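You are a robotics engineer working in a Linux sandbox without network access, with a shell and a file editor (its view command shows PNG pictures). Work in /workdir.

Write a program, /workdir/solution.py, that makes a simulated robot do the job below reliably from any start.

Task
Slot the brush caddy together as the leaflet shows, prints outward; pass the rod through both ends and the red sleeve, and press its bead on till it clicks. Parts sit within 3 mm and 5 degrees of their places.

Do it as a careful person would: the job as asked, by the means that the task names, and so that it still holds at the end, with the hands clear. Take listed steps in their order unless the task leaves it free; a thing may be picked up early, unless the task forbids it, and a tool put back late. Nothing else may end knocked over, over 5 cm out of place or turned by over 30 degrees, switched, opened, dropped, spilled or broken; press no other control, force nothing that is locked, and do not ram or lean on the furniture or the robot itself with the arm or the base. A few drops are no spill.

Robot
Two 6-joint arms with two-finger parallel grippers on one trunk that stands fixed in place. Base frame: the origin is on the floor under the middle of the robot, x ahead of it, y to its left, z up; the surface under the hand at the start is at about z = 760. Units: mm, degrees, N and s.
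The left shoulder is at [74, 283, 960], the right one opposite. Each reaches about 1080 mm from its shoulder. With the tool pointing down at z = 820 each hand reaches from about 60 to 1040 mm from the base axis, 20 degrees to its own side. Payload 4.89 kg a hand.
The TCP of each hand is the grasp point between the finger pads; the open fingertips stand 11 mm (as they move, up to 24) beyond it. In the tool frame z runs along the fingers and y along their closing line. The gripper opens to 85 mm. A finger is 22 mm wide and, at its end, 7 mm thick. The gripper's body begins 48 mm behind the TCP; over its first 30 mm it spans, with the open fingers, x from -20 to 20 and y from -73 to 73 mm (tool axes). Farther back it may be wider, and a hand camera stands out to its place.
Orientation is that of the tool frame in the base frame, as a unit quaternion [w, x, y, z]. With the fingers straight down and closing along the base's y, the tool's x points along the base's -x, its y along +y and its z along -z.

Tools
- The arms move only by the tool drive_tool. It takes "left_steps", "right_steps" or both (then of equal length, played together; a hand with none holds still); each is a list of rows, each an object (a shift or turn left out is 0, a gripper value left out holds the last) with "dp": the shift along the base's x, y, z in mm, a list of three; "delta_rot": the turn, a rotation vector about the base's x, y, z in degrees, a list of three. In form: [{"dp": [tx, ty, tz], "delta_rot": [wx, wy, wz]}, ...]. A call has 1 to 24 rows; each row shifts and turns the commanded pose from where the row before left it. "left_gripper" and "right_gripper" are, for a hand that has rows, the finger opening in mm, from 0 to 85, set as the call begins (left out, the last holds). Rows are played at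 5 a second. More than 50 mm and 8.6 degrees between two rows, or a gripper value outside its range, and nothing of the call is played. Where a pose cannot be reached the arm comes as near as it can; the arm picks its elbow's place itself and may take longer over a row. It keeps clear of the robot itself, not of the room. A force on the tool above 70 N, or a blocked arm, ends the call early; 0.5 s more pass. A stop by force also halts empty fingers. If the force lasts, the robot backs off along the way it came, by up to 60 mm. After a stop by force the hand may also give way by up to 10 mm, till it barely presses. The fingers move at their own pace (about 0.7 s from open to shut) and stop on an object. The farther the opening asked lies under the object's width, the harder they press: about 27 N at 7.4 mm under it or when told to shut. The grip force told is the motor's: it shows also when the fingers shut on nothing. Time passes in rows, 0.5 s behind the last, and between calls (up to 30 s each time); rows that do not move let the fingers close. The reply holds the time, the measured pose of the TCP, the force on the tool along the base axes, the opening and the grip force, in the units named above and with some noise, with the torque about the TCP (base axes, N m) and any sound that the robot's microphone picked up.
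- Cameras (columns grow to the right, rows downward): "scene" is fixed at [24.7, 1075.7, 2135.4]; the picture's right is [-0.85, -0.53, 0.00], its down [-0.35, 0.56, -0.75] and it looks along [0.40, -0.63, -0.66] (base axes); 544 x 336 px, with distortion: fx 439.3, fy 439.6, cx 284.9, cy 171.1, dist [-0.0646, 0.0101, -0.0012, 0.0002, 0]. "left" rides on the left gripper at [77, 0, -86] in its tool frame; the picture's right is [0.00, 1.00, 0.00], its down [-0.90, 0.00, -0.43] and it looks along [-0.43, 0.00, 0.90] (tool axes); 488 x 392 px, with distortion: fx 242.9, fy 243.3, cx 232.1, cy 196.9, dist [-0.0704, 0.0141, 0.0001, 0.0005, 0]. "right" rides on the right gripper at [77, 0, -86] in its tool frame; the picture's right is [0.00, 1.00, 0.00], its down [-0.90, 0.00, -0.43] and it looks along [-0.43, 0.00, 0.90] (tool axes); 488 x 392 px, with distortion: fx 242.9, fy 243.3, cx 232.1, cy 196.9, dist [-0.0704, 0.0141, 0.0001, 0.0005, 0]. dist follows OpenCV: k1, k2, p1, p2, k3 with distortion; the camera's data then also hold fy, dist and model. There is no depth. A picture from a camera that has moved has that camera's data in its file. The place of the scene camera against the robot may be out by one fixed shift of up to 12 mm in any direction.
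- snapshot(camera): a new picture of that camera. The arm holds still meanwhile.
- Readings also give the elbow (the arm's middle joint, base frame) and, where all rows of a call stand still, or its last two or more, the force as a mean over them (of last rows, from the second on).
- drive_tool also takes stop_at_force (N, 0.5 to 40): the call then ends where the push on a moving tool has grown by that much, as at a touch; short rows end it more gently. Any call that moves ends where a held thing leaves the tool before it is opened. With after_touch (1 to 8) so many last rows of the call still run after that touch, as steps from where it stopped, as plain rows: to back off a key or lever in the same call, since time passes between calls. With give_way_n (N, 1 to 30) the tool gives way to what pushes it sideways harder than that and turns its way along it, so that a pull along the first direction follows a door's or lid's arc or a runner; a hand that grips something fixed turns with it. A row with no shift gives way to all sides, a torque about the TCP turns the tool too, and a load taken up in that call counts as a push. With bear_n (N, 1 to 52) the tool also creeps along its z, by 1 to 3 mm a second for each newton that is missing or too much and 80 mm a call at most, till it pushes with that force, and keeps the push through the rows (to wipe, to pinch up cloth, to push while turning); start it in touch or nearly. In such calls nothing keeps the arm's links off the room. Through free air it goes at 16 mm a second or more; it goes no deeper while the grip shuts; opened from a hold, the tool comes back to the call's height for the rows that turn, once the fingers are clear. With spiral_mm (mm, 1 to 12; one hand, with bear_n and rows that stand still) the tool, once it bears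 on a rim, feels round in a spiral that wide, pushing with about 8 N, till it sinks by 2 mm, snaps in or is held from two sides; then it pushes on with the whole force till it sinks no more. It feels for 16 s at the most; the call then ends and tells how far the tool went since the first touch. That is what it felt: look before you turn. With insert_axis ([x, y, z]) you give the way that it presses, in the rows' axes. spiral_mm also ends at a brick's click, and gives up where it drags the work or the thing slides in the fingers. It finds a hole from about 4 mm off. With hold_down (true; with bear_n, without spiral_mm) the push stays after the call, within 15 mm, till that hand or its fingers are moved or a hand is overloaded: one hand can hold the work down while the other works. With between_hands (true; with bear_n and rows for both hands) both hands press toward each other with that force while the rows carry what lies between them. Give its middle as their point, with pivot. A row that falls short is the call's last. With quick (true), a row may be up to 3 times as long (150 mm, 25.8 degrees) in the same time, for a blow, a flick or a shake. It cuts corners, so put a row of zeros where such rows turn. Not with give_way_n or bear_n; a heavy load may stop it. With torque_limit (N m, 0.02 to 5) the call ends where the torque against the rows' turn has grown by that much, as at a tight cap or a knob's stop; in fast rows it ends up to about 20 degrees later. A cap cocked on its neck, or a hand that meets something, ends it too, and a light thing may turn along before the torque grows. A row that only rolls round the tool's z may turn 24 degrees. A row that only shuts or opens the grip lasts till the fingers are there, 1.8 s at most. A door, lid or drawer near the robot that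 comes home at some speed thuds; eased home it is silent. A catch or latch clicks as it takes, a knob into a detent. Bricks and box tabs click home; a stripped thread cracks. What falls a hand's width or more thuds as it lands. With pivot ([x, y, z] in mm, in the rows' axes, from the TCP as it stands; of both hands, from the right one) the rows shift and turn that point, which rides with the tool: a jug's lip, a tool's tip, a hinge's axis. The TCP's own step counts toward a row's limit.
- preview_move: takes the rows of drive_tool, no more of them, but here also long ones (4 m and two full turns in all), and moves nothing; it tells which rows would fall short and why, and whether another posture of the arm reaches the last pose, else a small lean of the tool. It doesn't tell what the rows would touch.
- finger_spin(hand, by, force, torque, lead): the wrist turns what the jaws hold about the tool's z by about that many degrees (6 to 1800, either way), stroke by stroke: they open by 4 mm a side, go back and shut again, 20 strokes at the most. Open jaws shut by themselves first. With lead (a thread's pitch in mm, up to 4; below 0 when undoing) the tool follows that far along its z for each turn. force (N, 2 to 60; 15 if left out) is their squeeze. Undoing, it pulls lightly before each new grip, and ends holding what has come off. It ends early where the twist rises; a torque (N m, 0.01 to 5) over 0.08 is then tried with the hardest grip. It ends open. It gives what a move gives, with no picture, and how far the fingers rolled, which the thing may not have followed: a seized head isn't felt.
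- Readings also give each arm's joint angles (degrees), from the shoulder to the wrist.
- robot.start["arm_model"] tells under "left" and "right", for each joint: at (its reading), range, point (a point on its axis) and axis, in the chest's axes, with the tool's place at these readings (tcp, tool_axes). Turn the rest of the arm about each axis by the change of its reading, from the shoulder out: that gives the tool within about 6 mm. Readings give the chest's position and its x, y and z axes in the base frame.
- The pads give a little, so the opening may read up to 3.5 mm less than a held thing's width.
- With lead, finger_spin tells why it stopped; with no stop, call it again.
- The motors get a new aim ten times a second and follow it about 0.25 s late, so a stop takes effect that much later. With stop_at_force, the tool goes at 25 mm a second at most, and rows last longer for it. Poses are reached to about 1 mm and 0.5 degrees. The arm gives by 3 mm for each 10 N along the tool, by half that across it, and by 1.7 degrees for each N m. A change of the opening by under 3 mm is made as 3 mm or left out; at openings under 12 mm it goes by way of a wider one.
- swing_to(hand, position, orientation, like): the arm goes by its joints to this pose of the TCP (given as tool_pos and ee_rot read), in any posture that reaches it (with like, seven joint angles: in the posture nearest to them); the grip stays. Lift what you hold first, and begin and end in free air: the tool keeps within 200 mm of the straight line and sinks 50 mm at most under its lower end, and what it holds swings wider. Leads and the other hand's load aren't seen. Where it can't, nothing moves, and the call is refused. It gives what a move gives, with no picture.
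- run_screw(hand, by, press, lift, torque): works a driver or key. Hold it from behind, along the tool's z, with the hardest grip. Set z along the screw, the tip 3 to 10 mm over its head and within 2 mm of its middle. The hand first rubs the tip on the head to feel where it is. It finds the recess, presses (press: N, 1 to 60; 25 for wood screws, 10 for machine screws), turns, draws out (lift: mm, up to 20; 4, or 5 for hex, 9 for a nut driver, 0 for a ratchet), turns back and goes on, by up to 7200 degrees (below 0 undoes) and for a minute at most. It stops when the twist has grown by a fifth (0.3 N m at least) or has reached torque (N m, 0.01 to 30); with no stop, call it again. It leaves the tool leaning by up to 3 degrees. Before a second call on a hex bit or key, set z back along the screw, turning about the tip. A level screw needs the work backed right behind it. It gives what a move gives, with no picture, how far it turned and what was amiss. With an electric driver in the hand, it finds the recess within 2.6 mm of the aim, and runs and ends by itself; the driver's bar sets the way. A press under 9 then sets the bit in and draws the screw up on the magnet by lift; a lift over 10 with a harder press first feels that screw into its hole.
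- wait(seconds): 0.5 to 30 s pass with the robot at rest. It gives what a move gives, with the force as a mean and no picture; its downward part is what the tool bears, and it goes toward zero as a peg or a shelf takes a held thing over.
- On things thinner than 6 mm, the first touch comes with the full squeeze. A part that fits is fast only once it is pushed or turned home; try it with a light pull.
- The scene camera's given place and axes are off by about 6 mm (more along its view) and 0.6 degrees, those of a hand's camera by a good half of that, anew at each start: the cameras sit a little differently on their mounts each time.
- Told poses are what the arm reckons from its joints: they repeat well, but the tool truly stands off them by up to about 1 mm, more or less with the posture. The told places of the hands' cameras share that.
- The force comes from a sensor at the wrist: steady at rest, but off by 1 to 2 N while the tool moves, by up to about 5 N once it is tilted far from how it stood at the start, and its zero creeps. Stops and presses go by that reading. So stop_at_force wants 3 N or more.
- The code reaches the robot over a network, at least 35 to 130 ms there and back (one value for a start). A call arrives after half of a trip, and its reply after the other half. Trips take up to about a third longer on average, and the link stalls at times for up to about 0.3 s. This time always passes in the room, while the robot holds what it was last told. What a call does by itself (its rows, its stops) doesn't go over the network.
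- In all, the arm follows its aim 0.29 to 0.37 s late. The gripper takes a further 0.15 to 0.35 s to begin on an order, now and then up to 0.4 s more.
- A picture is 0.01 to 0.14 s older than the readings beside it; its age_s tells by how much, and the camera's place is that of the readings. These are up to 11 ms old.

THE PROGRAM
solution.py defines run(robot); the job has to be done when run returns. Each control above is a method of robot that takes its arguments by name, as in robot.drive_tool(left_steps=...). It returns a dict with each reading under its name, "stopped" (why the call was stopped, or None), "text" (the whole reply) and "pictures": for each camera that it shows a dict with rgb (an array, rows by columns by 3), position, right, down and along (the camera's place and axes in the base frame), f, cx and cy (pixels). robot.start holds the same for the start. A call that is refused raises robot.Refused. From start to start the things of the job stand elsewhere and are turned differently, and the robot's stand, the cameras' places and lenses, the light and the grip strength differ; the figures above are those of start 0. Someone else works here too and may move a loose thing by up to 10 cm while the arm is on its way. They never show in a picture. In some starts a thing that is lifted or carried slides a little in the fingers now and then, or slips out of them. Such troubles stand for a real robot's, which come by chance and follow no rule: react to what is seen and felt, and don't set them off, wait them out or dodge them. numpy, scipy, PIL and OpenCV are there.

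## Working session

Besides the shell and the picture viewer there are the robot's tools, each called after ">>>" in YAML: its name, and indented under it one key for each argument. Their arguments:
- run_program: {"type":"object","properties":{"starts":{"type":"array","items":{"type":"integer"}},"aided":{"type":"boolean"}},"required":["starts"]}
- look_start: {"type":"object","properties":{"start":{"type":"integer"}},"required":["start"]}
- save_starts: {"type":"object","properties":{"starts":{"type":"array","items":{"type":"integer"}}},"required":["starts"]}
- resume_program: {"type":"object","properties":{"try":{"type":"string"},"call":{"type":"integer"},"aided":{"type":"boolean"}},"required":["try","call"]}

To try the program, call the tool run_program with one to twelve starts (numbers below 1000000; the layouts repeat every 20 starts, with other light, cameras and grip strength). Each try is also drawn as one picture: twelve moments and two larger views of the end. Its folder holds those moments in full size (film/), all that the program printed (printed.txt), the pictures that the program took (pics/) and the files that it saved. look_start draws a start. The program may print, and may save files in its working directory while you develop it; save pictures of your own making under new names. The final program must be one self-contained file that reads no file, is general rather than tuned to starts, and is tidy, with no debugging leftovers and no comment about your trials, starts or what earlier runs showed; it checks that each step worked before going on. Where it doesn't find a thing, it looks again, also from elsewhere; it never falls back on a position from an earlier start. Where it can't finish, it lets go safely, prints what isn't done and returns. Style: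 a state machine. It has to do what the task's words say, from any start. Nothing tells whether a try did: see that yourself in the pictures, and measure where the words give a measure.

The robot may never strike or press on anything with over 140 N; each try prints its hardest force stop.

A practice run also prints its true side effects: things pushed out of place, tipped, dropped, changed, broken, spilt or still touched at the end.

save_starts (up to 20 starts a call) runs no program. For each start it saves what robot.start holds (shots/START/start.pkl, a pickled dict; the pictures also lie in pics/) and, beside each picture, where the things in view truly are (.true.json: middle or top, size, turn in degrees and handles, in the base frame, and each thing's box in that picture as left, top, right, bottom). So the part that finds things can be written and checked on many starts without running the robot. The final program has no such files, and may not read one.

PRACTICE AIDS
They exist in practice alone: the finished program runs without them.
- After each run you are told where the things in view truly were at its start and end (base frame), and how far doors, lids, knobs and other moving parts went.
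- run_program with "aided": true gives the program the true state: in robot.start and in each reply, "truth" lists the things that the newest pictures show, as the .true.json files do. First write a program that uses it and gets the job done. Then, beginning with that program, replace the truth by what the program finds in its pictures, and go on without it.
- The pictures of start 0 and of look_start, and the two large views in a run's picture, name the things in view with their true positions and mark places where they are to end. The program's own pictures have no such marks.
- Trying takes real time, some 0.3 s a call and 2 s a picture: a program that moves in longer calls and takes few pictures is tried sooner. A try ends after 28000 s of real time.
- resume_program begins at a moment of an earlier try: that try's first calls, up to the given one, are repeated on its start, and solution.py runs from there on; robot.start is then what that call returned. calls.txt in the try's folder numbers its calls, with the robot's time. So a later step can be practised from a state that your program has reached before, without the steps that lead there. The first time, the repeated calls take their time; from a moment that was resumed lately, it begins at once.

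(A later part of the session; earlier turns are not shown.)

>>> run_program:
  starts: [0,2,3,4,5,6,7,8,9,10,13,17]

```text
start 0: the program ran to its end; ended at 519 s after 337 calls; force stops 0; side effects: none; picture: runs/013_start0/film.png
truly, at the start (base frame, mm): berry end panel middle [700.0, 225.0, 878.0], turned -90.0 degrees; berry end panel middle [640.0, 225.0, 878.0], turned -90.0 degrees; long divider middle [625.0, -240.0, 833.0], turned -90.0 degrees; flower side panel middle [725.0, -240.0, 832.0], turned -90.0 degrees; flower side panel middle [675.0, -240.0, 832.0], turned -90.0 degrees; short divider middle [690.0, 360.0, 828.0], turned -90.0 degrees; short divider middle [635.0, 360.0, 828.0], turned -90.0 degrees; short divider middle [580.0, 360.0, 828.0], turned -90.0 degrees; handle sleeve middle [572.0, -240.0, 825.0], turned 5.0 degrees; handle rod middle [519.0, -236.0, 827.0], turned 180.0 degrees; handle bead middle [565.0, 222.0, 825.0], turned 91.0 degrees; mixing cup middle [882.0, 358.0, 795.0], turned -90.0 degrees; paint cup middle [870.0, 450.0, 790.0], turned -90.0 degrees; caddy floor middle [620.0, 20.0, 806.0], turned -90.0 degrees; caddy work board middle [620.0, 20.0, 793.0], turned -90.0 degrees; wax tin middle [900.0, 245.0, 770.0], turned -90.0 degrees
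truly, at the end (base frame, mm): berry end panel middle [620.0, -64.0, 879.0], turned 0.0 degrees; berry end panel middle [620.0, 105.0, 879.0], turned -180.0 degrees; long divider middle [620.0, 20.0, 834.0], turned -90.0 degrees; flower side panel middle [665.0, 21.0, 844.0], turned 90.0 degrees; flower side panel middle [575.0, 20.0, 844.0], turned -90.0 degrees; short divider middle [620.0, -22.0, 840.0], turned 0.0 degrees; short divider middle [620.0, 20.0, 840.0], turned 0.0 degrees; short divider middle [620.0, 62.0, 840.0], turned 0.0 degrees; handle sleeve middle [619.0, 20.0, 938.0], turned 143.0 degrees; handle rod middle [619.0, 13.0, 939.0], turned 180.0 degrees; handle bead middle [565.0, 221.0, 825.0], turned 16.0 degrees; caddy floor middle [620.0, 20.0, 806.0], turned -90.0 degrees; mixing cup middle [882.0, 358.0, 795.0], turned -90.0 degrees; caddy work board middle [620.0, 20.0, 793.0], turned -90.0 degrees; drying box plug middle [870.0, -598.0, 920.0], turned 180.0 degrees; paint cup middle [870.0, 450.0, 790.0], turned -90.0 degrees
truly, parts that move: drying box door turns from 0 (shut) to 110 (open) degrees: 0 at the start, 0 to 0 on the way, 0 at the end; drying box knob turns from -35 (shut) to 35 (open) degrees: -35 at the start, -35 to -35 on the way, -35 at the end
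.92/200 | floor 0.80/546
[insert] #223 t=334 cpu=22
middle short divider left 0.9124307888422436 [0.2 0.  3.7]
[check] #227 t=346 cpu=23
   M26 #229 short d[ 1.1 -0.1 -0.3] r[ 0.4 -0.1  0.1] 0.81/194 0.94/139 | floor 0.79/530
middle short divider [ 1.1  0.3 -0.1] [ 0.4 -0.1 -0.1]
[choose] #229 t=346 cpu=23
[pick] #229 t=346 cpu=23
   M27 #235 short d[-1.3  0.4 -0.1] r[-0.6  0.7 -0.2] 0.84/329 | floor 0.72/169
[carry] #240 t=366 cpu=24
[line_up] #244 t=376 cpu=26
   M28 #248 short d[ 0.5 -0.8  0. ] r[-0.   0.1 -0.4] 0.89/229 0.86/58 | floor 0.76/1093
   M29 #251 short d[-0.3 -0.2  0. ] r[ 0.  -0.   0.3] 0.89/229 0.89/58 | floor 0.75/1095
[insert] #252 t=384 cpu=27
right short divider left 0.1964750839830458 [ 0.4 -1.4  0.1]
[check] #256 t=394 cpu=27
   M30 #258 short d[-1.2  0.6 -0.1] r[0.3 0.1 1. ] 0.84/125 0.98/37 | floor 0.78/1093
right short divider [-1.2  0.1  0.6] [ 0.3 -1.   0.1]
[choose] #258 t=394 cpu=28
[take_sleeve] #258 t=394 cpu=28
   M31 #264 sleeve d[-0.   0.4 -0.6] r[-0.1  0.   0. ] 0.72/496 | floor 0.00/0
[hold_sleeve] #269 t=415 cpu=29
   M32 #275 sleeve d[-0.1  0.4 -0.2] r[ 1.8  0.  -0. ] 0.69/370 0.94/251 | floor 0.82/601
left 0.13473103023386557
   M33 #279 sleeve d[ 0.  -0.4  0. ] r[ 0.2  0.  -0. ] 0.81/140 0.94/231 | floor 0.77/610
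(np.float64(0.8754719047630105), np.float64(0.17916959993063078))
[take_rod] #280 t=432 cpu=32
   M34 #284 rod d[-0.7  0.4  0.6] r[-0.2  0.1 -0. ] 0.86/495 | floor 0.89/171
[start_rod] #289 t=446 cpu=32
   M35 #293 rod d[-0.8 -0.6 -0.5] r[-0.1  0.1 -0. ] 0.79/309 0.61/2
      sleeve d[-0.1  0.7 -0. ] r[-0.3  0.   0. ] 0.00/0 0.90/129 | floor 0.81/236
   M36 #296 rod d[-0.1  0.1  0. ] r[ 0.  0. -0.] 0.80/310 0.00/0
      sleeve d[ 0.   0.1 -0. ] r[-0.  0.  0.] 0.00/0 0.92/128 | floor 0.82/219
left -0.40072554763251106 [ 1.  -0.3  0.2]
left -0.0003161390522350874 [ 0.8 -0.1  0.1]
[push_rod] #301 t=464 cpu=33
   M37 #306 rod d[-0.4  1.6  0. ] r[ 0.4  0.1 -0. ] 0.86/8 0.95/282
      sleeve d[ 0.1 -0.6  0. ] r[ 0.3  0.  -0. ] 0.86/133 0.89/168 | floor 0.81/473
left -0.34210351887879176 [ 0.  -0.4 -0.2]
left -0.4930923615822243 [ 0.5 -0.4 -0.3]
   M38 #316 rod d[ 0.1  0.1 -0.5] r[-0.3  0.1 -0. ] 0.78/59 0.00/0
      sleeve d[-0.2  3.9 -0.4] r[-0.7  0.1  0. ] 0.87/299 0.00/0 | floor 0.80/341
[take_bead] #316 t=488 cpu=35
   M39 #321 bead d[ 0.   0.5 -0.1] r[0.2 0.2 0. ] 0.89/113 | floor 0.59/158
SETBACK in take_bead the fingers missed the bead [-54.25 204.38  30.99] [ -19.32 -300.01  260.07]
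END #337 t=519 cpu=36

start 2: the program ran to its end; ended at 504 s after 354 calls; force stops 0; side effects: none; picture: runs/013_start2/film.png
truly, at the start (base frame, mm): berry end panel middle [650.0, 175.0, 878.0], turned -90.0 degrees; berry end panel middle [590.0, 175.0, 878.0], turned -90.0 degrees; long divider middle [575.0, -290.0, 833.0], turned -90.0 degrees; flower side panel middle [675.0, -290.0, 832.0], turned -90.0 degrees; flower side panel middle [625.0, -290.0, 832.0], turned -90.0 degrees; short divider middle [640.0, 310.0, 828.0], turned -90.0 degrees; short divider middle [585.0, 310.0, 828.0], turned -90.0 degrees; short divider middle [530.0, 310.0, 828.0], turned -90.0 degrees; handle sleeve middle [522.0, -290.0, 825.0], turned 5.0 degrees; handle rod middle [469.0, -286.0, 827.0], turned -180.0 degrees; handle bead middle [515.0, 172.0, 825.0], turned 91.0 degrees; drying box plug middle [820.0, -648.0, 920.0], turned -180.0 degrees; drying box knob middle [894.0, -454.0, 840.0], turned to -35.0 degrees (shut -35.0, open 35.0); drying box door middle [901.0, -276.0, 887.0], turned to 0.0 degrees (shut 0.0, open 110.0); mixing cup middle [832.0, 308.0, 795.0], turned -90.0 degrees; leaflet middle [1030.0, -315.0, 1133.0], turned -90.0 degrees
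truly, at the end (base frame, mm): berry end panel middle [570.0, -115.0, 879.0], turned 0.0 degrees; berry end panel middle [570.0, 55.0, 879.0], turned 180.0 degrees; long divider middle [570.0, -30.0, 834.0], turned -91.0 degrees; flower side panel middle [614.0, -30.0, 844.0], turned 90.0 degrees; flower side panel middle [524.0, -30.0, 844.0], turned -90.0 degrees; short divider middle [569.0, -72.0, 840.0], turned -1.0 degrees; short divider middle [570.0, -30.0, 840.0], turned 0.0 degrees; short divider middle [570.0, 12.0, 840.0], turned 0.0 degrees; handle sleeve middle [570.0, -30.0, 938.0], turned -2.0 degrees; handle rod middle [569.0, -37.0, 939.0], turned 180.0 degrees; handle bead middle [515.0, 172.0, 825.0], turned -90.0 degrees; caddy floor middle [570.0, -30.0, 806.0], turned -90.0 degrees; mixing cup middle [832.0, 308.0, 795.0], turned -90.0 degrees; caddy work board middle [570.0, -30.0, 793.0], turned -90.0 degrees; paint cup middle [820.0, 400.0, 790.0], turned -90.0 degrees; drying box plug middle [820.0, -648.0, 920.0], turned -180.0 degrees
truly, parts that move: drying box knob turns from -35 (shut) to 35 (open) degrees: -35 at the start, -35 to -35 on the way, -35 at the end; drying box door turns from 0 (shut) to 110 (open) degrees: 0 at the start, 0 to 0 on the way, 0 at the end
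 left 0.7602661859324371 [0.  0.3 2.9]
[check] #241 t=337 cpu=25
   M32 #243 short d[ 0.5  0.1 -0.3] r[ 0.7 -0.1 -0. ] 0.86/193 0.86/152 | floor 0.79/531
middle short divider [0.5 0.3 0.1] [ 0.7  0.  -0.1]
[choose] #243 t=337 cpu=25
[pick] #243 t=337 cpu=25
   M33 #249 short d[-1.   0.6 -0.3] r[0.6 0.4 0. ] 0.89/333 | floor 0.72/166
[carry] #254 t=357 cpu=27
[line_up] #258 t=366 cpu=28
   M34 #262 short d[ 1.1 -0.2  0. ] r[ 0.1 -0.   2.6] 0.89/233 0.60/58 | floor 0.78/1048
   M35 #265 short d[-0.3 -0.4 -0. ] r[ 0.  -0.  -0.6] 0.88/234 0.62/59 | floor 0.75/1081
   M36 #268 short d[-1.1 -1.1  0. ] r[-0.   0.  -0.6] 0.85/235 0.71/58 | floor 0.76/1093
[insert] #269 t=375 cpu=30
right short divider left 1.6416958269353472 [1.3 1.2 2.4]
[check] #273 t=386 cpu=30
   M37 #275 short d[-1.7  0.8 -0.3] r[ 0.9 -0.7  1.1] 0.90/132 0.92/37 | floor 0.79/1047
right short divider [-1.7  0.3  0.8] [ 0.9 -1.1 -0.7]
[choose] #275 t=386 cpu=31
[take_sleeve] #275 t=386 cpu=31
   M38 #281 sleeve d[-0.  -0.2 -1.1] r[-0.1 -0.  -0. ] 0.74/496 | floor 0.00/0
[hold_sleeve] #286 t=405 cpu=32
   M39 #292 sleeve d[-0.1 -0.7 -0.2] r[-0.2 -0.1  0. ] 0.75/396 0.92/258 | floor 0.82/700
left -0.1529895023033987
   M40 #296 sleeve d[ 0.1 -0.5  0. ] r[ 0.2  0.1 -0. ] 0.85/155 0.90/231 | floor 0.81/744
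(np.float64(0.5940004684419219), np.float64(0.5384625116804782))
[take_rod] #297 t=421 cpu=34
   M41 #301 rod d[-0.4  0.4  0.8] r[-0.1  0.1  0. ] 0.85/494 | floor 0.80/128
[start_rod] #306 t=434 cpu=34
   M42 #310 rod d[-0.6 -0.7  0.3] r[-0.1  0.1 -0. ] 0.76/323 0.51/5
      sleeve d[-0.1  0.8 -0. ] r[-0.5  0.  -0. ] 0.00/0 0.92/151 | floor 0.81/275
   M43 #313 rod d[ 0.  -0.1 -0. ] r[-0.  0.  0.] 0.75/323 0.51/2
      sleeve d[-0. -0. -0.] r[0. 0. 0.] 0.00/0 0.92/150 | floor 0.83/242
left -0.20165109140355522 [-0.3 -0.4 -1.4]
left 0.6964022934267401 [-0.6  0.1 -1.2]
[push_rod] #318 t=451 cpu=36
   M44 #323 rod d[-0.7  2.1 -0.6] r[ 0.6  0.5 -0. ] 0.65/9 0.93/286
      sleeve d[ 0.  -0.4  0. ] r[ 0.3  0.1 -0. ] 0.90/153 0.87/142 | floor 0.84/417
left 0.27940830325160865 [-0.8 -0.8 -0.7]
left -0.06538743100093392 [-0.4 -0.9 -0.6]
   M45 #333 rod d[-0.   0.  -0.9] r[-0.1 -0.  -0. ] 0.81/63 0.00/0
      sleeve d[-0.   3.1 -0.6] r[-0.5  0.1  0. ] 0.84/314 0.00/0 | floor 0.71/365
[take_bead] #333 t=474 cpu=37
   M46 #338 bead d[-0.2  0.4 -0.1] r[0.2 0.2 0. ] 0.87/110 | floor 0.68/169
SETBACK in take_bead the fingers missed the bead [-54.44 204.53  31.3 ] [ -21.04 -300.35  259.49]
END #354 t=504 cpu=38

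start 3: the program ran to its end; ended at 489 s after 343 calls; force stops 1, the hardest at 70 N; side effects: cd rod is still touched; cd bead is still touched; picture: runs/013_start3/film.png
truly, at the start (base frame, mm): berry end panel middle [650.0, 225.0, 878.0], turned -90.0 degrees; berry end panel middle [590.0, 225.0, 878.0], turned -90.0 degrees; long divider middle [575.0, -240.0, 833.0], turned -90.0 degrees; flower side panel middle [675.0, -240.0, 832.0], turned -90.0 degrees; flower side panel middle [625.0, -240.0, 832.0], turned -90.0 degrees; short divider middle [640.0, 360.0, 828.0], turned -90.0 degrees; short divider middle [585.0, 360.0, 828.0], turned -90.0 degrees; short divider middle [530.0, 360.0, 828.0], turned -90.0 degrees; handle sleeve middle [522.0, -240.0, 825.0], turned 5.0 degrees; handle rod middle [469.0, -236.0, 827.0], turned 180.0 degrees; handle bead middle [515.0, 222.0, 825.0], turned 91.0 degrees; caddy floor middle [570.0, 20.0, 806.0], turned -90.0 degrees; caddy work board middle [570.0, 20.0, 793.0], turned -90.0 degrees; drying box door middle [901.0, -226.0, 887.0], turned to 0.0 degrees (shut 0.0, open 110.0); mixing cup middle [832.0, 358.0, 795.0], turned -90.0 degrees; drying box knob middle [894.0, -404.0, 840.0], turned to -35.0 degrees (shut -35.0, open 35.0)
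truly, at the end (base frame, mm): berry end panel middle [570.0, -65.0, 879.0], turned 0.0 degrees; berry end panel middle [570.0, 105.0, 879.0], turned -180.0 degrees; long divider middle [570.0, 20.0, 834.0], turned -90.0 degrees; flower side panel middle [615.0, 20.0, 844.0], turned 90.0 degrees; flower side panel middle [526.0, 20.0, 844.0], turned -90.0 degrees; short divider middle [570.0, -22.0, 840.0], turned 0.0 degrees; short divider middle [571.0, 21.0, 840.0], turned 0.0 degrees; handle sleeve middle [569.0, 19.0, 964.0], turned -92.0 degrees; handle rod middle [570.0, -54.0, 943.0], turned -128.0 degrees; handle bead middle [572.0, 135.0, 944.0], turned -49.0 degrees; caddy floor middle [570.0, 20.0, 806.0], turned -90.0 degrees; caddy work board middle [570.0, 20.0, 793.0], turned -90.0 degrees; felt block middle [825.0, 155.0, 774.0], turned -55.0 degrees; sponge middle [850.0, 45.0, 776.0]; wax tin middle [850.0, 245.0, 770.0], turned -90.0 degrees; drying box door middle [901.0, -226.0, 887.0], turned to 0.0 degrees (shut 0.0, open 110.0)
truly, parts that move: drying box door turns from 0 (shut) to 110 (open) degrees: 0 at the start, 0 to 0 on the way, 0 at the end; drying box knob turns from -35 (shut) to 35 (open) degrees: -35 at the start, -35 to -35 on the way, -35 at the end
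251 t=360 cpu=28
right short divider left 0.0555666153063612 [-0.4  0.7  0.8]
[check] #255 t=370 cpu=28
   M31 #257 short d[-1.8  0.8 -0.9] r[ 1.1 -0.   0.9] 0.92/124 0.94/45 | floor 0.86/997
right short divider [-1.8  0.9  0.8] [ 1.1 -0.9 -0. ]
[choose] #257 t=370 cpu=29
[take_sleeve] #257 t=370 cpu=29
   M32 #263 sleeve d[ 0.4  0.2 -0.4] r[-0.4  0.1 -0. ] 0.74/482 | floor 0.00/0
[hold_sleeve] #268 t=390 cpu=30
   M33 #274 sleeve d[ 0.  -0.2 -0.5] r[0.3 0.1 0. ] 0.77/375 0.93/266 | floor 0.81/609
left 0.3000039815101445
   M34 #278 sleeve d[-0.1 -0.4 -0. ] r[ 0.2 -0.  -0. ] 0.86/146 0.91/235 | floor 0.82/612
(np.float64(0.3435632946353186), np.float64(0.2889554844738009))
[take_rod] #279 t=406 cpu=32
   M35 #283 rod d[-0.5  0.5  0.5] r[-0.2  0.1 -0. ] 0.83/521 | floor 0.85/173
[start_rod] #288 t=419 cpu=33
   M36 #292 rod d[-0.5 -0.6 -0.2] r[0.  0.1 0. ] 0.75/315 0.00/0
      sleeve d[-0.1  0.1 -0. ] r[ 0.1 -0.   0. ] 0.79/15 0.88/144 | floor 0.83/256
   M37 #295 rod d[-0.1  0.1  0. ] r[ 0.  0. -0.] 0.73/318 0.00/0
      sleeve d[-0.1 -0.1 -0. ] r[ 0.1 -0.  -0. ] 0.91/16 0.88/143 | floor 0.83/224
left 0.4022540031464453 [ 0.2 -0.4 -0.6]
left 0.5024289980224482 [ 0.6 -0.7 -0.3]
[push_rod] #300 t=436 cpu=34
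   M38 #305 rod d[-0.6  1.3 -0.4] r[ 0.5  0.3 -0. ] 0.00/0 0.93/282
      sleeve d[ 0.1  0.1 -0. ] r[-0.  0. -0.] 0.89/142 0.88/146 | floor 0.85/475
left 62.71111308584295 [ 0.7  0.  -0.3]
left 0.4997564744631056 [ 0.6 -1.  -0.3]
   M39 #315 rod d[ 0.  -0.1 -0. ] r[ 0.4 -0.  -0. ] 0.14/45 0.00/0
      sleeve d[1.5 0.7 0.7] r[ 0.5  0.8 -0. ] 0.44/317 0.00/0 | floor 0.72/197
[take_bead] #315 t=457 cpu=36
   M40 #320 bead d[-0.3  0.4 -0.1] r[0.2 0.1 0. ] 0.89/105 | floor 0.59/166
[offer_bead] #326 t=471 cpu=36
   M41 #333 bead d[-0.1  1.8 -0.7] r[ 0.  -0.1 -0. ] 0.90/84 0.81/35
      rod d[ 0.3 -0.1  0.3] r[ 0.2  0.2 -0. ] 0.38/40 0.27/76 | floor 0.85/899
   M42 #336 bead d[0.1 0.1 0.2] r[ 0.3 -0.  -0. ] 0.93/84 0.85/22
      rod d[ 0.  -0.2  1.7] r[ 0.2  0.1 -0. ] 0.58/16 0.37/74 | floor 0.86/900
   #341 stopped: stopped in row 19 (right hand): the force on the tool passed its limit at 70 N (the readings are from after the stop); the commanded pose is now the measured one
SETBACK in offer_bead the right hand did not get there: stopped in row 19 (right hand): the force on the tool passed its limit at 70 N (the readings are from after the stop); the commanded pose is now the measured one [  2.02 117.9  151.66] [   0.7  -126.8   146.85]
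END #343 t=489 cpu=38

start 4: the program ran to its end; ended at 563 s after 370 calls; force stops 0; side effects: none; picture: runs/013_start4/film.png
truly, at the start (base frame, mm): berry end panel middle [550.0, 225.0, 878.0], turned -90.0 degrees; berry end panel middle [490.0, 225.0, 878.0], turned -90.0 degrees; long divider middle [475.0, -240.0, 833.0], turned -90.0 degrees; flower side panel middle [575.0, -240.0, 832.0], turned -90.0 degrees; flower side panel middle [525.0, -240.0, 832.0], turned -90.0 degrees; short divider middle [540.0, 360.0, 828.0], turned -90.0 degrees; short divider middle [485.0, 360.0, 828.0], turned -90.0 degrees; short divider middle [430.0, 360.0, 828.0], turned -90.0 degrees; handle sleeve middle [422.0, -240.0, 825.0], turned 5.0 degrees; handle rod middle [369.0, -236.0, 827.0], turned 180.0 degrees; handle bead middle [415.0, 222.0, 825.0], turned 91.0 degrees; drying box door middle [801.0, -226.0, 887.0], turned to 0.0 degrees (shut 0.0, open 110.0); leaflet middle [930.0, -265.0, 1133.0], turned -90.0 degrees; mixing cup middle [732.0, 358.0, 795.0], turned -90.0 degrees; felt block middle [725.0, 155.0, 774.0], turned -55.0 degrees; wax tin middle [750.0, 245.0, 770.0], turned -90.0 degrees
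truly, at the end (base frame, mm): berry end panel middle [470.0, -65.0, 879.0], turned 0.0 degrees; berry end panel middle [471.0, 105.0, 879.0], turned 180.0 degrees; long divider middle [470.0, 20.0, 834.0], turned -90.0 degrees; flower side panel middle [516.0, 19.0, 844.0], turned 90.0 degrees; flower side panel middle [425.0, 20.0, 844.0], turned -90.0 degrees; short divider middle [470.0, -22.0, 840.0], turned 0.0 degrees; short divider middle [470.0, 20.0, 840.0], turned 0.0 degrees; short divider middle [470.0, 62.0, 840.0], turned 0.0 degrees; handle sleeve middle [470.0, 20.0, 938.0], turned -179.0 degrees; handle rod middle [470.0, 13.0, 939.0], turned 180.0 degrees; handle bead middle [470.0, 120.0, 939.0], turned 173.0 degrees; drying box door middle [801.0, -226.0, 887.0], turned to 0.0 degrees (shut 0.0, open 110.0); caddy floor middle [470.0, 20.0, 806.0], turned -90.0 degrees; mixing cup middle [732.0, 358.0, 795.0], turned -90.0 degrees; caddy work board middle [470.0, 20.0, 793.0], turned -90.0 degrees; paint cup middle [720.0, 450.0, 790.0], turned -90.0 degrees
truly, parts that move: drying box door turns from 0 (shut) to 110 (open) degrees: 0 at the start, 0 to 0 on the way, 0 at the end; drying box knob turns from -35 (shut) to 35 (open) degrees: -35 at the start, -35 to -35 on the way, -35 at the end
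5370311 [0.3 0.8 0. ]
[check] #256 t=397 cpu=28
   M31 #258 short d[-1.   0.5 -1. ] r[ 1.1 -0.1  0.8] 0.96/125 0.90/45 | floor 0.89/1126
right short divider [-1.   1.   0.5] [ 1.1 -0.8 -0.1]
[choose] #258 t=397 cpu=29
[take_sleeve] #258 t=397 cpu=29
   M32 #264 sleeve d[-0.1  0.3 -0.3] r[-0.2  0.1  0. ] 0.91/492 | floor 0.00/0
[hold_sleeve] #269 t=417 cpu=29
   M33 #275 sleeve d[ 0.  -0.9  0. ] r[0.2 0.  0. ] 0.84/396 0.91/267 | floor 0.86/716
left -0.21356258649666415
   M34 #279 sleeve d[ 0.  -0.5  0. ] r[ 0.2  0.  -0. ] 0.91/155 0.88/230 | floor 0.78/754
(np.float64(0.8501416691193765), np.float64(0.18921418257577358))
[take_rod] #280 t=434 cpu=32
   M35 #284 rod d[-0.7  0.7  0.7] r[-0.1  0.1  0. ] 0.81/515 | floor 0.86/157
[start_rod] #289 t=448 cpu=32
   M36 #293 rod d[-0.8 -0.7 -0.3] r[-0.1  0.1 -0. ] 0.75/321 0.00/0
      sleeve d[-0.1  0.6 -0. ] r[-0.3  0.   0. ] 0.72/6 0.97/149 | floor 0.82/265
   M37 #296 rod d[-0.   0.1  0.1] r[0. 0. 0.] 0.70/330 0.00/0
      sleeve d[-0.  0. -0.] r[ 0. -0.  0.] 0.82/7 0.98/149 | floor 0.79/235
left -0.06727310047863502 [0.4 0.2 0. ]
left -0.06707633631979315 [ 0.8 -0.1  0.7]
[push_rod] #301 t=466 cpu=33
   M38 #306 rod d[-0.4  1.1 -0. ] r[ 0.6  0.  -0. ] 0.00/0 0.91/284
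      sleeve d[ 0.  -0.2  0. ] r[ 0.1 -0.  -0. ] 0.96/153 0.85/133 | floor 0.79/474
left 0.5792424122309866 [ 0.4 -0.5 -0.2]
left -0.18488096261292686 [ 0.8 -0.3  0.4]
   M39 #316 rod d[-0.1  0.  -0.9] r[-0.1 -0.1 -0. ] 0.79/62 0.00/0
      sleeve d[-0.4  2.3 -0. ] r[-0.6 -0.  -0. ] 0.91/308 0.00/0 | floor 0.77/383
[take_bead] #316 t=490 cpu=35
   M40 #321 bead d[-0.  -0.1  0.2] r[0.2 0.1 0. ] 0.92/113 | floor 0.85/153
[offer_bead] #327 t=507 cpu=36
   M41 #334 bead d[-0.   0.9 -1.2] r[ 0.6 -0.1  0. ] 0.85/82 0.74/35
      rod d[-0.   0.4 -0. ] r[-0.1 -0.  -0. ] 0.88/43 0.83/75 | floor 0.85/904
   M42 #337 bead d[0.  0.2 0.3] r[-0.3  0.   0. ] 0.94/82 0.80/20
      rod d[0.1 0.1 0. ] r[-0.1 -0.  -0. ] 0.67/27 0.83/73 | floor 0.89/908
[press_bead] #343 t=528 cpu=38
left 5.89958239289507
0 127.5 [-0.6 -0.3  1. ] -104.3
1 126.5 [-0.1  1.7  2.8] -104.7
2 126.2 [-0.4  2.9  3.1] -105.0
3 126.0 [-1.3  5.1  3.8] -105.5
4 126.2 [-1.   6.4  4. ] -105.0
5 125.5 [-1.4  8.   4.1] -105.5
6 122.3 [0.  1.9 3.6] -103.0
7 122.3 [-0.3  2.   3.4] -102.5
8 121.5 [0.2 2.6 3.6] -102.8
9 120.8 [-1.2  4.8  3.6] -103.4
10 120.7 [-0.9  4.4  4. ] -103.4
11 120.7 [-1.   7.2  4.2] -103.2
12 120.1 [-0.7  9.1  4.3] -103.8
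13 119.9 [-0.7 11.   4.1] -103.9
END #370 t=563 cpu=38

start 5: the program ran to its end; ended at 536 s after 364 calls; force stops 0; side effects: none; picture: runs/013_start5/film.png
truly, at the start (base frame, mm): berry end panel middle [600.0, 175.0, 878.0], turned -90.0 degrees; berry end panel middle [540.0, 175.0, 878.0], turned -90.0 degrees; long divider middle [525.0, -290.0, 833.0], turned -90.0 degrees; flower side panel middle [625.0, -290.0, 832.0], turned -90.0 degrees; flower side panel middle [575.0, -290.0, 832.0], turned -90.0 degrees; short divider middle [590.0, 310.0, 828.0], turned -90.0 degrees; short divider middle [535.0, 310.0, 828.0], turned -90.0 degrees; short divider middle [480.0, 310.0, 828.0], turned -90.0 degrees; handle sleeve middle [472.0, -290.0, 825.0], turned 5.0 degrees; handle rod middle [419.0, -286.0, 827.0], turned 180.0 degrees; handle bead middle [465.0, 172.0, 825.0], turned 91.0 degrees; caddy floor middle [520.0, -30.0, 806.0], turned -90.0 degrees; caddy work board middle [520.0, -30.0, 793.0], turned -90.0 degrees; mixing cup middle [782.0, 308.0, 795.0], turned -90.0 degrees; felt block middle [775.0, 105.0, 774.0], turned -55.0 degrees; wax tin middle [800.0, 195.0, 770.0], turned -90.0 degrees
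truly, at the end (base frame, mm): berry end panel middle [520.0, -115.0, 879.0], turned 0.0 degrees; berry end panel middle [520.0, 53.0, 879.0], turned -180.0 degrees; long divider middle [520.0, -31.0, 834.0], turned -90.0 degrees; flower side panel middle [566.0, -31.0, 844.0], turned 90.0 degrees; flower side panel middle [475.0, -31.0, 844.0], turned -90.0 degrees; short divider middle [520.0, -72.0, 840.0], turned 0.0 degrees; short divider middle [521.0, -30.0, 840.0], turned 0.0 degrees; short divider middle [520.0, 12.0, 840.0], turned 0.0 degrees; handle sleeve middle [520.0, -32.0, 938.0], turned -171.0 degrees; handle rod middle [520.0, -39.0, 939.0], turned -180.0 degrees; handle bead middle [520.0, 66.0, 939.0], turned -178.0 degrees; drying box door middle [851.0, -276.0, 887.0], turned to 0.0 degrees (shut 0.0, open 110.0); caddy floor middle [520.0, -30.0, 806.0], turned -90.0 degrees; mixing cup middle [782.0, 308.0, 795.0], turned -90.0 degrees; caddy work board middle [520.0, -30.0, 793.0], turned -90.0 degrees; paint cup middle [770.0, 400.0, 790.0], turned -90.0 degrees
truly, parts that move: drying box door turns from 0 (shut) to 110 (open) degrees: 0 at the start, 0 to 0 on the way, 0 at the end; drying box knob turns from -35 (shut) to 35 (open) degrees: -35 at the start, -35 to -35 on the way, -35 at the end
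7
right short divider left -0.33873682142780126 [2.9 0.  0.9]
[check] #252 t=376 cpu=27
   M30 #254 short d[-1.6  0.9 -1.2] r[1.2 0.1 1. ] 0.91/117 0.92/45 | floor 0.70/1121
right short divider [-1.6  1.2  0.9] [ 1.2 -1.   0.1]
[choose] #254 t=376 cpu=28
[take_sleeve] #254 t=376 cpu=28
   M31 #260 sleeve d[-0.3  0.4 -1.1] r[-0.1  0.1  0. ] 0.79/475 | floor 0.00/0
[hold_sleeve] #265 t=397 cpu=29
   M32 #271 sleeve d[ 0.3 -0.4 -0.1] r[-0.2  0.2 -0. ] 0.74/380 0.90/265 | floor 0.75/620
left -0.0899452557140421
   M33 #275 sleeve d[ 0.  -0.3 -0. ] r[ 0.1 -0.  -0. ] 0.87/150 0.89/247 | floor 0.80/923
(np.float64(0.2846163907192884), np.float64(0.3874116277501923))
[take_rod] #276 t=413 cpu=31
   M34 #280 rod d[-0.1  0.8  0.3] r[-0.1  0.1  0. ] 0.89/497 | floor 0.89/187
[start_rod] #285 t=427 cpu=32
   M35 #289 rod d[-0.4 -0.6  0.1] r[-0.1  0.2  0. ] 0.75/306 0.00/0
      sleeve d[-0.   0.5 -0. ] r[-0.3 -0.  -0. ] 0.00/0 0.92/146 | floor 0.87/549
   M36 #292 rod d[-0.   0.1  0.1] r[ 0. -0. -0.] 0.74/306 0.00/0
      sleeve d[ 0.  0. -0.] r[-0.  0. -0.] 0.94/1 0.93/145 | floor 0.87/537
left 0.5060289994524741 [-0.4 -0.1 -0.3]
left -0.09386487080508664 [-0.5 -0.5 -0.1]
[push_rod] #297 t=444 cpu=33
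   M37 #302 rod d[-0.1  1.  -0.9] r[ 0.3 -0.3  0. ] 0.55/1 0.94/281
      sleeve d[ 0.  -0.3 -0. ] r[ 0.2 -0.   0. ] 0.91/146 0.91/169 | floor 0.84/752
left -0.4039865449403495 [-0.2  0.5 -0.3]
left 0.20648809458288186 [-0.6  0.6 -0.2]
   M38 #312 rod d[-0.1  0.1 -2.4] r[-0.1 -0.   0. ] 0.83/59 0.00/0
      sleeve d[-0.1  2.6 -0.9] r[-0.5 -0.1 -0. ] 0.85/297 0.00/0 | floor 0.74/425
[take_bead] #312 t=467 cpu=34
   M39 #317 bead d[-0.1  0.   0.3] r[ 0.2  0.1 -0. ] 0.90/104 | floor 0.78/165
[offer_bead] #323 t=483 cpu=35
   M40 #330 bead d[-0.3  2.4 -0.7] r[-0.3 -0.1  0. ] 0.91/84 0.86/37
      rod d[-0.1  0.2  0. ] r[-0.1  0.   0. ] 0.72/45 0.89/75 | floor 0.80/892
   M41 #333 bead d[-0.   0.1  0.1] r[ 0.7 -0.   0. ] 0.91/83 0.86/23
      rod d[ 0.1  0.  -0.2] r[-0.1 -0.  -0. ] 0.35/23 0.88/75 | floor 0.82/896
[press_bead] #339 t=503 cpu=37
left -0.43006939356147683
0 69.4 [-0.1  0.3  0.3] -155.2
1 68.2 [-0.1  0.8  0.6] -155.3
2 67.7 [-0.3  2.7  0.6] -155.6
3 67.5 [0.1 5.3 0.7] -155.4
4 67.1 [-0.4  6.8  0.9] -155.7
5 67.3 [-0.4  7.6  0.9] -155.5
6 67.0 [-0.4 10.6  0.8] -156.2
7 67.0 [-0.5 11.9  0.8] -156.1
8 65.8 [-0.2 14.3  0.2] -156.1
9 65.3 [-0.1 14.7  0.2] -156.1
10 65.3 [-0.2 14.9  0.1] -155.8
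   #352 heard: snap
11 64.4 [-0.6 15.8  1.6] -155.3
END #364 t=536 cpu=37

start 6: the program ran to its end; ended at 527 s after 373 calls; force stops 0; side effects: none; picture: runs/013_start6/film.png
truly, at the start (base frame, mm): berry end panel middle [650.0, 125.0, 878.0], turned -90.0 degrees; berry end panel middle [590.0, 125.0, 878.0], turned -90.0 degrees; long divider middle [575.0, -340.0, 833.0], turned -90.0 degrees; flower side panel middle [675.0, -340.0, 832.0], turned -90.0 degrees; flower side panel middle [625.0, -340.0, 832.0], turned -90.0 degrees; short divider middle [640.0, 260.0, 828.0], turned -90.0 degrees; short divider middle [585.0, 260.0, 828.0], turned -90.0 degrees; short divider middle [530.0, 260.0, 828.0], turned -90.0 degrees; handle sleeve middle [522.0, -340.0, 825.0], turned 5.0 degrees; handle rod middle [469.0, -336.0, 827.0], turned 180.0 degrees; handle bead middle [515.0, 122.0, 825.0], turned 91.0 degrees; caddy floor middle [570.0, -80.0, 806.0], turned -90.0 degrees; caddy work board middle [570.0, -80.0, 793.0], turned -90.0 degrees; drying box door middle [901.0, -326.0, 887.0], turned to 0.0 degrees (shut 0.0, open 110.0); felt block middle [825.0, 55.0, 774.0], turned -55.0 degrees
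truly, at the end (base frame, mm): berry end panel middle [570.0, -165.0, 879.0], turned 0.0 degrees; berry end panel middle [570.0, 4.0, 879.0], turned 180.0 degrees; long divider middle [570.0, -80.0, 834.0], turned -90.0 degrees; flower side panel middle [615.0, -80.0, 844.0], turned 90.0 degrees; flower side panel middle [525.0, -80.0, 844.0], turned -90.0 degrees; short divider middle [570.0, -122.0, 840.0], turned 0.0 degrees; short divider middle [571.0, -80.0, 840.0], turned 0.0 degrees; short divider middle [570.0, -38.0, 840.0], turned 0.0 degrees; handle sleeve middle [570.0, -81.0, 938.0], turned -168.0 degrees; handle rod middle [570.0, -88.0, 939.0], turned 180.0 degrees; handle bead middle [570.0, 18.0, 939.0], turned -180.0 degrees; drying box door middle [901.0, -326.0, 887.0], turned to 0.0 degrees (shut 0.0, open 110.0); caddy floor middle [570.0, -80.0, 806.0], turned -90.0 degrees; mixing cup middle [832.0, 258.0, 795.0], turned -90.0 degrees; caddy work board middle [570.0, -80.0, 793.0], turned -90.0 degrees; paint cup middle [820.0, 350.0, 790.0], turned -90.0 degrees
truly, parts that move: drying box door turns from 0 (shut) to 110 (open) degrees: 0 at the start, 0 to 0 on the way, 0 at the end; drying box knob turns from -35 (shut) to 35 (open) degrees: -35 at the start, -35 to -35 on the way, -35 at the end
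=363 cpu=28
right short divider left -0.05291119613400497 [ 2.   2.7 -1.1]
[check] #261 t=373 cpu=28
   M33 #263 short d[-1.3  0.7 -1. ] r[0.9 0.1 1. ] 0.94/132 0.91/47 | floor 0.88/816
right short divider [-1.3  1.   0.7] [ 0.9 -1.   0.1]
[choose] #263 t=373 cpu=29
[take_sleeve] #263 t=373 cpu=29
   M34 #269 sleeve d[-0.2 -0.2 -0.7] r[-0.1 -0.   0. ] 0.82/516 | floor 0.00/0
[hold_sleeve] #274 t=393 cpu=30
   M35 #280 sleeve d[-0.1 -0.8 -0.3] r[-0.2  0.  -0. ] 0.76/391 0.87/262 | floor 0.70/699
left 0.16095196939170364
   M36 #284 sleeve d[-0.  -0.5  0. ] r[ 0.2 -0.  -0. ] 0.86/157 0.89/235 | floor 0.66/618
(np.float64(0.9988937994076031), np.float64(0.30097049629329276))
[take_rod] #285 t=409 cpu=33
   M37 #289 rod d[-0.8  0.4  0.2] r[-0.1  0.1 -0. ] 0.87/520 | floor 0.85/155
[start_rod] #294 t=422 cpu=33
   M38 #298 rod d[-0.6 -1.  -0.1] r[-0.3 -0.1  0. ] 0.70/320 0.81/5
      sleeve d[-0.   0.4 -0. ] r[-0.2  0.1 -0. ] 0.71/17 0.93/147 | floor 0.77/236
   M39 #301 rod d[-0.  0. -0.] r[ 0.  0. -0.] 0.71/320 0.78/5
      sleeve d[ 0. -0. -0.] r[ 0. -0.  0.] 0.71/18 0.93/147 | floor 0.90/210
left -0.4388623079026202 [-1.5 -1.2 -1.3]
left -0.13960646849448902 [-0.9 -1.6 -1. ]
[push_rod] #306 t=439 cpu=34
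   M40 #311 rod d[0.2 2.5 0.1] r[ 0.7  0.2 -0. ] 0.95/21 0.77/279
      sleeve d[ 0.  -0.1 -0. ] r[ 0.1  0.  -0. ] 0.93/150 0.86/143 | floor 0.70/404
left -0.12832733814086358 [ 0.1 -1.3 -0.2]
left -0.11828381358533388 [ 0.1 -1.5 -1.1]
   M41 #321 rod d[ 0.   0.  -0.7] r[-0.  -0.1  0. ] 0.81/65 0.00/0
      sleeve d[-0.4  2.6 -1.8] r[-0.1  0.1 -0. ] 0.86/322 0.00/0 | floor 0.76/350
[take_bead] #321 t=462 cpu=36
   M42 #326 bead d[ 0.3 -0.2  0.7] r[ 0.1 -0.1 -0. ] 0.87/113 | floor 0.87/189
[offer_bead] #332 t=477 cpu=36
   M43 #339 bead d[ 0.   1.9 -0.6] r[-0.5  0.   0. ] 0.92/87 0.78/37
      rod d[-0.2  0.5 -0.3] r[-0.   0.1  0. ] 0.78/52 0.77/74 | floor 0.71/912
   M44 #342 bead d[0.1 0.1 0.1] r[0.4 0.  0. ] 0.95/90 0.82/22
      rod d[-0.1  0.   0.1] r[ 0. -0.  0.] 0.83/35 0.81/75 | floor 0.73/915
[press_bead] #348 t=496 cpu=38
left 0.25723898145786434
0 22.4 [ 0.8  2.1 -0.3] -203.0
1 22.0 [ 1.   4.4 -0.4] -203.0
2 21.8 [ 1.6  5.1 -0.2] -203.1
3 21.7 [0.7 7.8 0.3] -203.0
4 21.5 [1.1 9.3 0.8] -203.2
5 21.1 [ 1.2 11.   1.8] -203.5
6 20.7 [ 0.8 12.4  1.4] -203.7
7 21.1 [ 0.8 13.2  1.5] -203.2
8 20.0 [ 0.4 14.9  1.2] -203.6
9 19.5 [ 0.3 15.3  1.3] -203.7
10 19.0 [ 0.2 16.4  1.2] -203.1
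   #361 heard: snap
11 18.2 [ 0.6 16.3  1.8] -202.9
END #373 t=527 cpu=39

start 7: the program ran to its end; ended at 548 s after 375 calls; force stops 0; side effects: none; picture: runs/013_start7/film.png
truly, at the start (base frame, mm): berry end panel middle [600.0, 225.0, 878.0], turned -90.0 degrees; berry end panel middle [540.0, 225.0, 878.0], turned -90.0 degrees; long divider middle [525.0, -240.0, 833.0], turned -90.0 degrees; flower side panel middle [625.0, -240.0, 832.0], turned -90.0 degrees; flower side panel middle [575.0, -240.0, 832.0], turned -90.0 degrees; short divider middle [590.0, 360.0, 828.0], turned -90.0 degrees; short divider middle [535.0, 360.0, 828.0], turned -90.0 degrees; short divider middle [480.0, 360.0, 828.0], turned -90.0 degrees; handle sleeve middle [472.0, -240.0, 825.0], turned 5.0 degrees; handle rod middle [419.0, -236.0, 827.0], turned 180.0 degrees; handle bead middle [465.0, 222.0, 825.0], turned 91.0 degrees; caddy floor middle [520.0, 20.0, 806.0], turned -90.0 degrees; drying box door middle [851.0, -226.0, 887.0], turned to 0.0 degrees (shut 0.0, open 110.0); caddy work board middle [520.0, 20.0, 793.0], turned -90.0 degrees
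truly, at the end (base frame, mm): berry end panel middle [520.0, -65.0, 879.0], turned 0.0 degrees; berry end panel middle [520.0, 104.0, 879.0], turned 180.0 degrees; long divider middle [520.0, 20.0, 834.0], turned -90.0 degrees; flower side panel middle [565.0, 20.0, 844.0], turned 90.0 degrees; flower side panel middle [475.0, 20.0, 844.0], turned -90.0 degrees; short divider middle [520.0, -22.0, 840.0], turned 0.0 degrees; short divider middle [521.0, 20.0, 840.0], turned 0.0 degrees; short divider middle [521.0, 62.0, 840.0], turned 0.0 degrees; handle sleeve middle [521.0, 19.0, 938.0], turned -168.0 degrees; handle rod middle [521.0, 11.0, 939.0], turned 180.0 degrees; handle bead middle [521.0, 117.0, 939.0], turned -174.0 degrees; drying box door middle [851.0, -226.0, 887.0], turned to 0.0 degrees (shut 0.0, open 110.0); caddy floor middle [520.0, 20.0, 806.0], turned -90.0 degrees; mixing cup middle [782.0, 358.0, 795.0], turned -90.0 degrees; caddy work board middle [520.0, 20.0, 793.0], turned -90.0 degrees; paint cup middle [770.0, 450.0, 790.0], turned -90.0 degrees
truly, parts that move: drying box door turns from 0 (shut) to 110 (open) degrees: 0 at the start, 0 to 0 on the way, 0 at the end; drying box knob turns from -35 (shut) to 35 (open) degrees: -35 at the start, -35 to -35 on the way, -35 at the end
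0/200 0.69/113 | floor 0.80/1091
[insert] #261 t=379 cpu=29
right short divider left -0.011411219420551788 [-2.8  2.5  0.2]
[check] #265 t=389 cpu=29
   M34 #267 short d[-2.2  1.2 -0.1] r[ 0.2 -0.5  0.4] 0.88/139 0.78/45 | floor 0.77/1091
right short divider [-2.2  0.1  1.2] [ 0.2 -0.4 -0.5]
[choose] #267 t=389 cpu=30
[take_sleeve] #267 t=389 cpu=30
   M35 #273 sleeve d[-0.3  0.1 -1.1] r[ 0.4 -0.   0. ] 0.66/448 | floor 0.00/0
[hold_sleeve] #278 t=409 cpu=31
   M36 #284 sleeve d[ 0.3 -0.6 -0.4] r[-0.6  0.2 -0. ] 0.62/356 0.85/264 | floor 0.79/770
left -0.4721080389914505
   M37 #288 sleeve d[ 0.1 -0.3  0. ] r[ 0.3 -0.1  0. ] 0.69/135 0.79/232 | floor 0.79/1126
(np.float64(0.396119943828971), np.float64(0.4709427333668583))
[take_rod] #289 t=427 cpu=33
   M38 #293 rod d[-0.3  0.3  0.2] r[-0.   0.1  0. ] 0.76/509 | floor 0.79/178
[start_rod] #298 t=440 cpu=34
   M39 #302 rod d[-0.3 -0.7 -0.1] r[ 0.  0. -0.] 0.68/308 0.00/0
      sleeve d[-0.1  1.  -0. ] r[-0.1 -0.   0. ] 0.75/28 0.79/135 | floor 0.85/631
   M40 #305 rod d[-0.  -0.1 -0.1] r[-0.  0.  0.] 0.67/307 0.00/0
      sleeve d[-0.  -0.1  0. ] r[ 0. -0.  0.] 0.66/29 0.80/137 | floor 0.88/589
left 0.07177710302553038 [-0.9 -0.7 -1.8]
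left -0.02917930954618956 [-0.7 -1.  -2.3]
[push_rod] #310 t=458 cpu=35
   M41 #315 rod d[-0.5  1.2 -0.8] r[ 0.5 -0.2  0. ] 0.00/0 0.82/287
      sleeve d[ 0.  -0.3 -0. ] r[-0.1 -0.   0. ] 0.80/135 0.65/182 | floor 0.81/840
left -0.11485145283520155 [ 0.2 -0.3 -0.5]
left 0.2175136815364908 [ 0.2 -0.4  0.1]
   M42 #325 rod d[ 0.  -0.1 -2. ] r[ 0.3  0.  -0. ] 0.70/45 0.00/0
      sleeve d[ 0.   2.4 -1.1] r[-0.3 -0.1  0. ] 0.78/296 0.00/0 | floor 0.74/572
[take_bead] #325 t=482 cpu=37
   M43 #330 bead d[ 0.  -0.3  1. ] r[ 0.1 -0.1  0. ] 0.88/102 | floor 0.65/150
[offer_bead] #336 t=497 cpu=37
   M44 #343 bead d[-0.3  2.5 -1.4] r[-0.9 -0.  -0. ] 0.88/79 0.67/33
      rod d[ 0.   0.3 -0.1] r[-0.3 -0.1  0. ] 0.69/41 0.71/75 | floor 0.69/900
   M45 #346 bead d[-0.   0.2  0.3] r[-0.6 -0.1 -0. ] 0.87/79 0.86/30
      rod d[0.1 0.  0.2] r[-0.1  0.  -0. ] 0.34/20 0.72/75 | floor 0.74/917
[press_bead] #352 t=518 cpu=39
left 0.3330975491004563
0 120.2 [0.1 0.9 1. ] -104.0
1 119.8 [-0.4  2.7  0.4] -104.3
2 119.4 [0.4 5.2 0.2] -104.4
3 119.4 [0.2 5.5 0.5] -104.3
4 119.3 [-0.4  8.2  0.8] -104.3
5 119.1 [0.1 9.2 0.5] -104.5
6 118.5 [-0.3 10.7  0.7] -105.0
7 118.5 [-0.3 13.   0.6] -104.8
8 118.2 [-0.5 16.2  1. ] -104.9
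   #363 heard: snap
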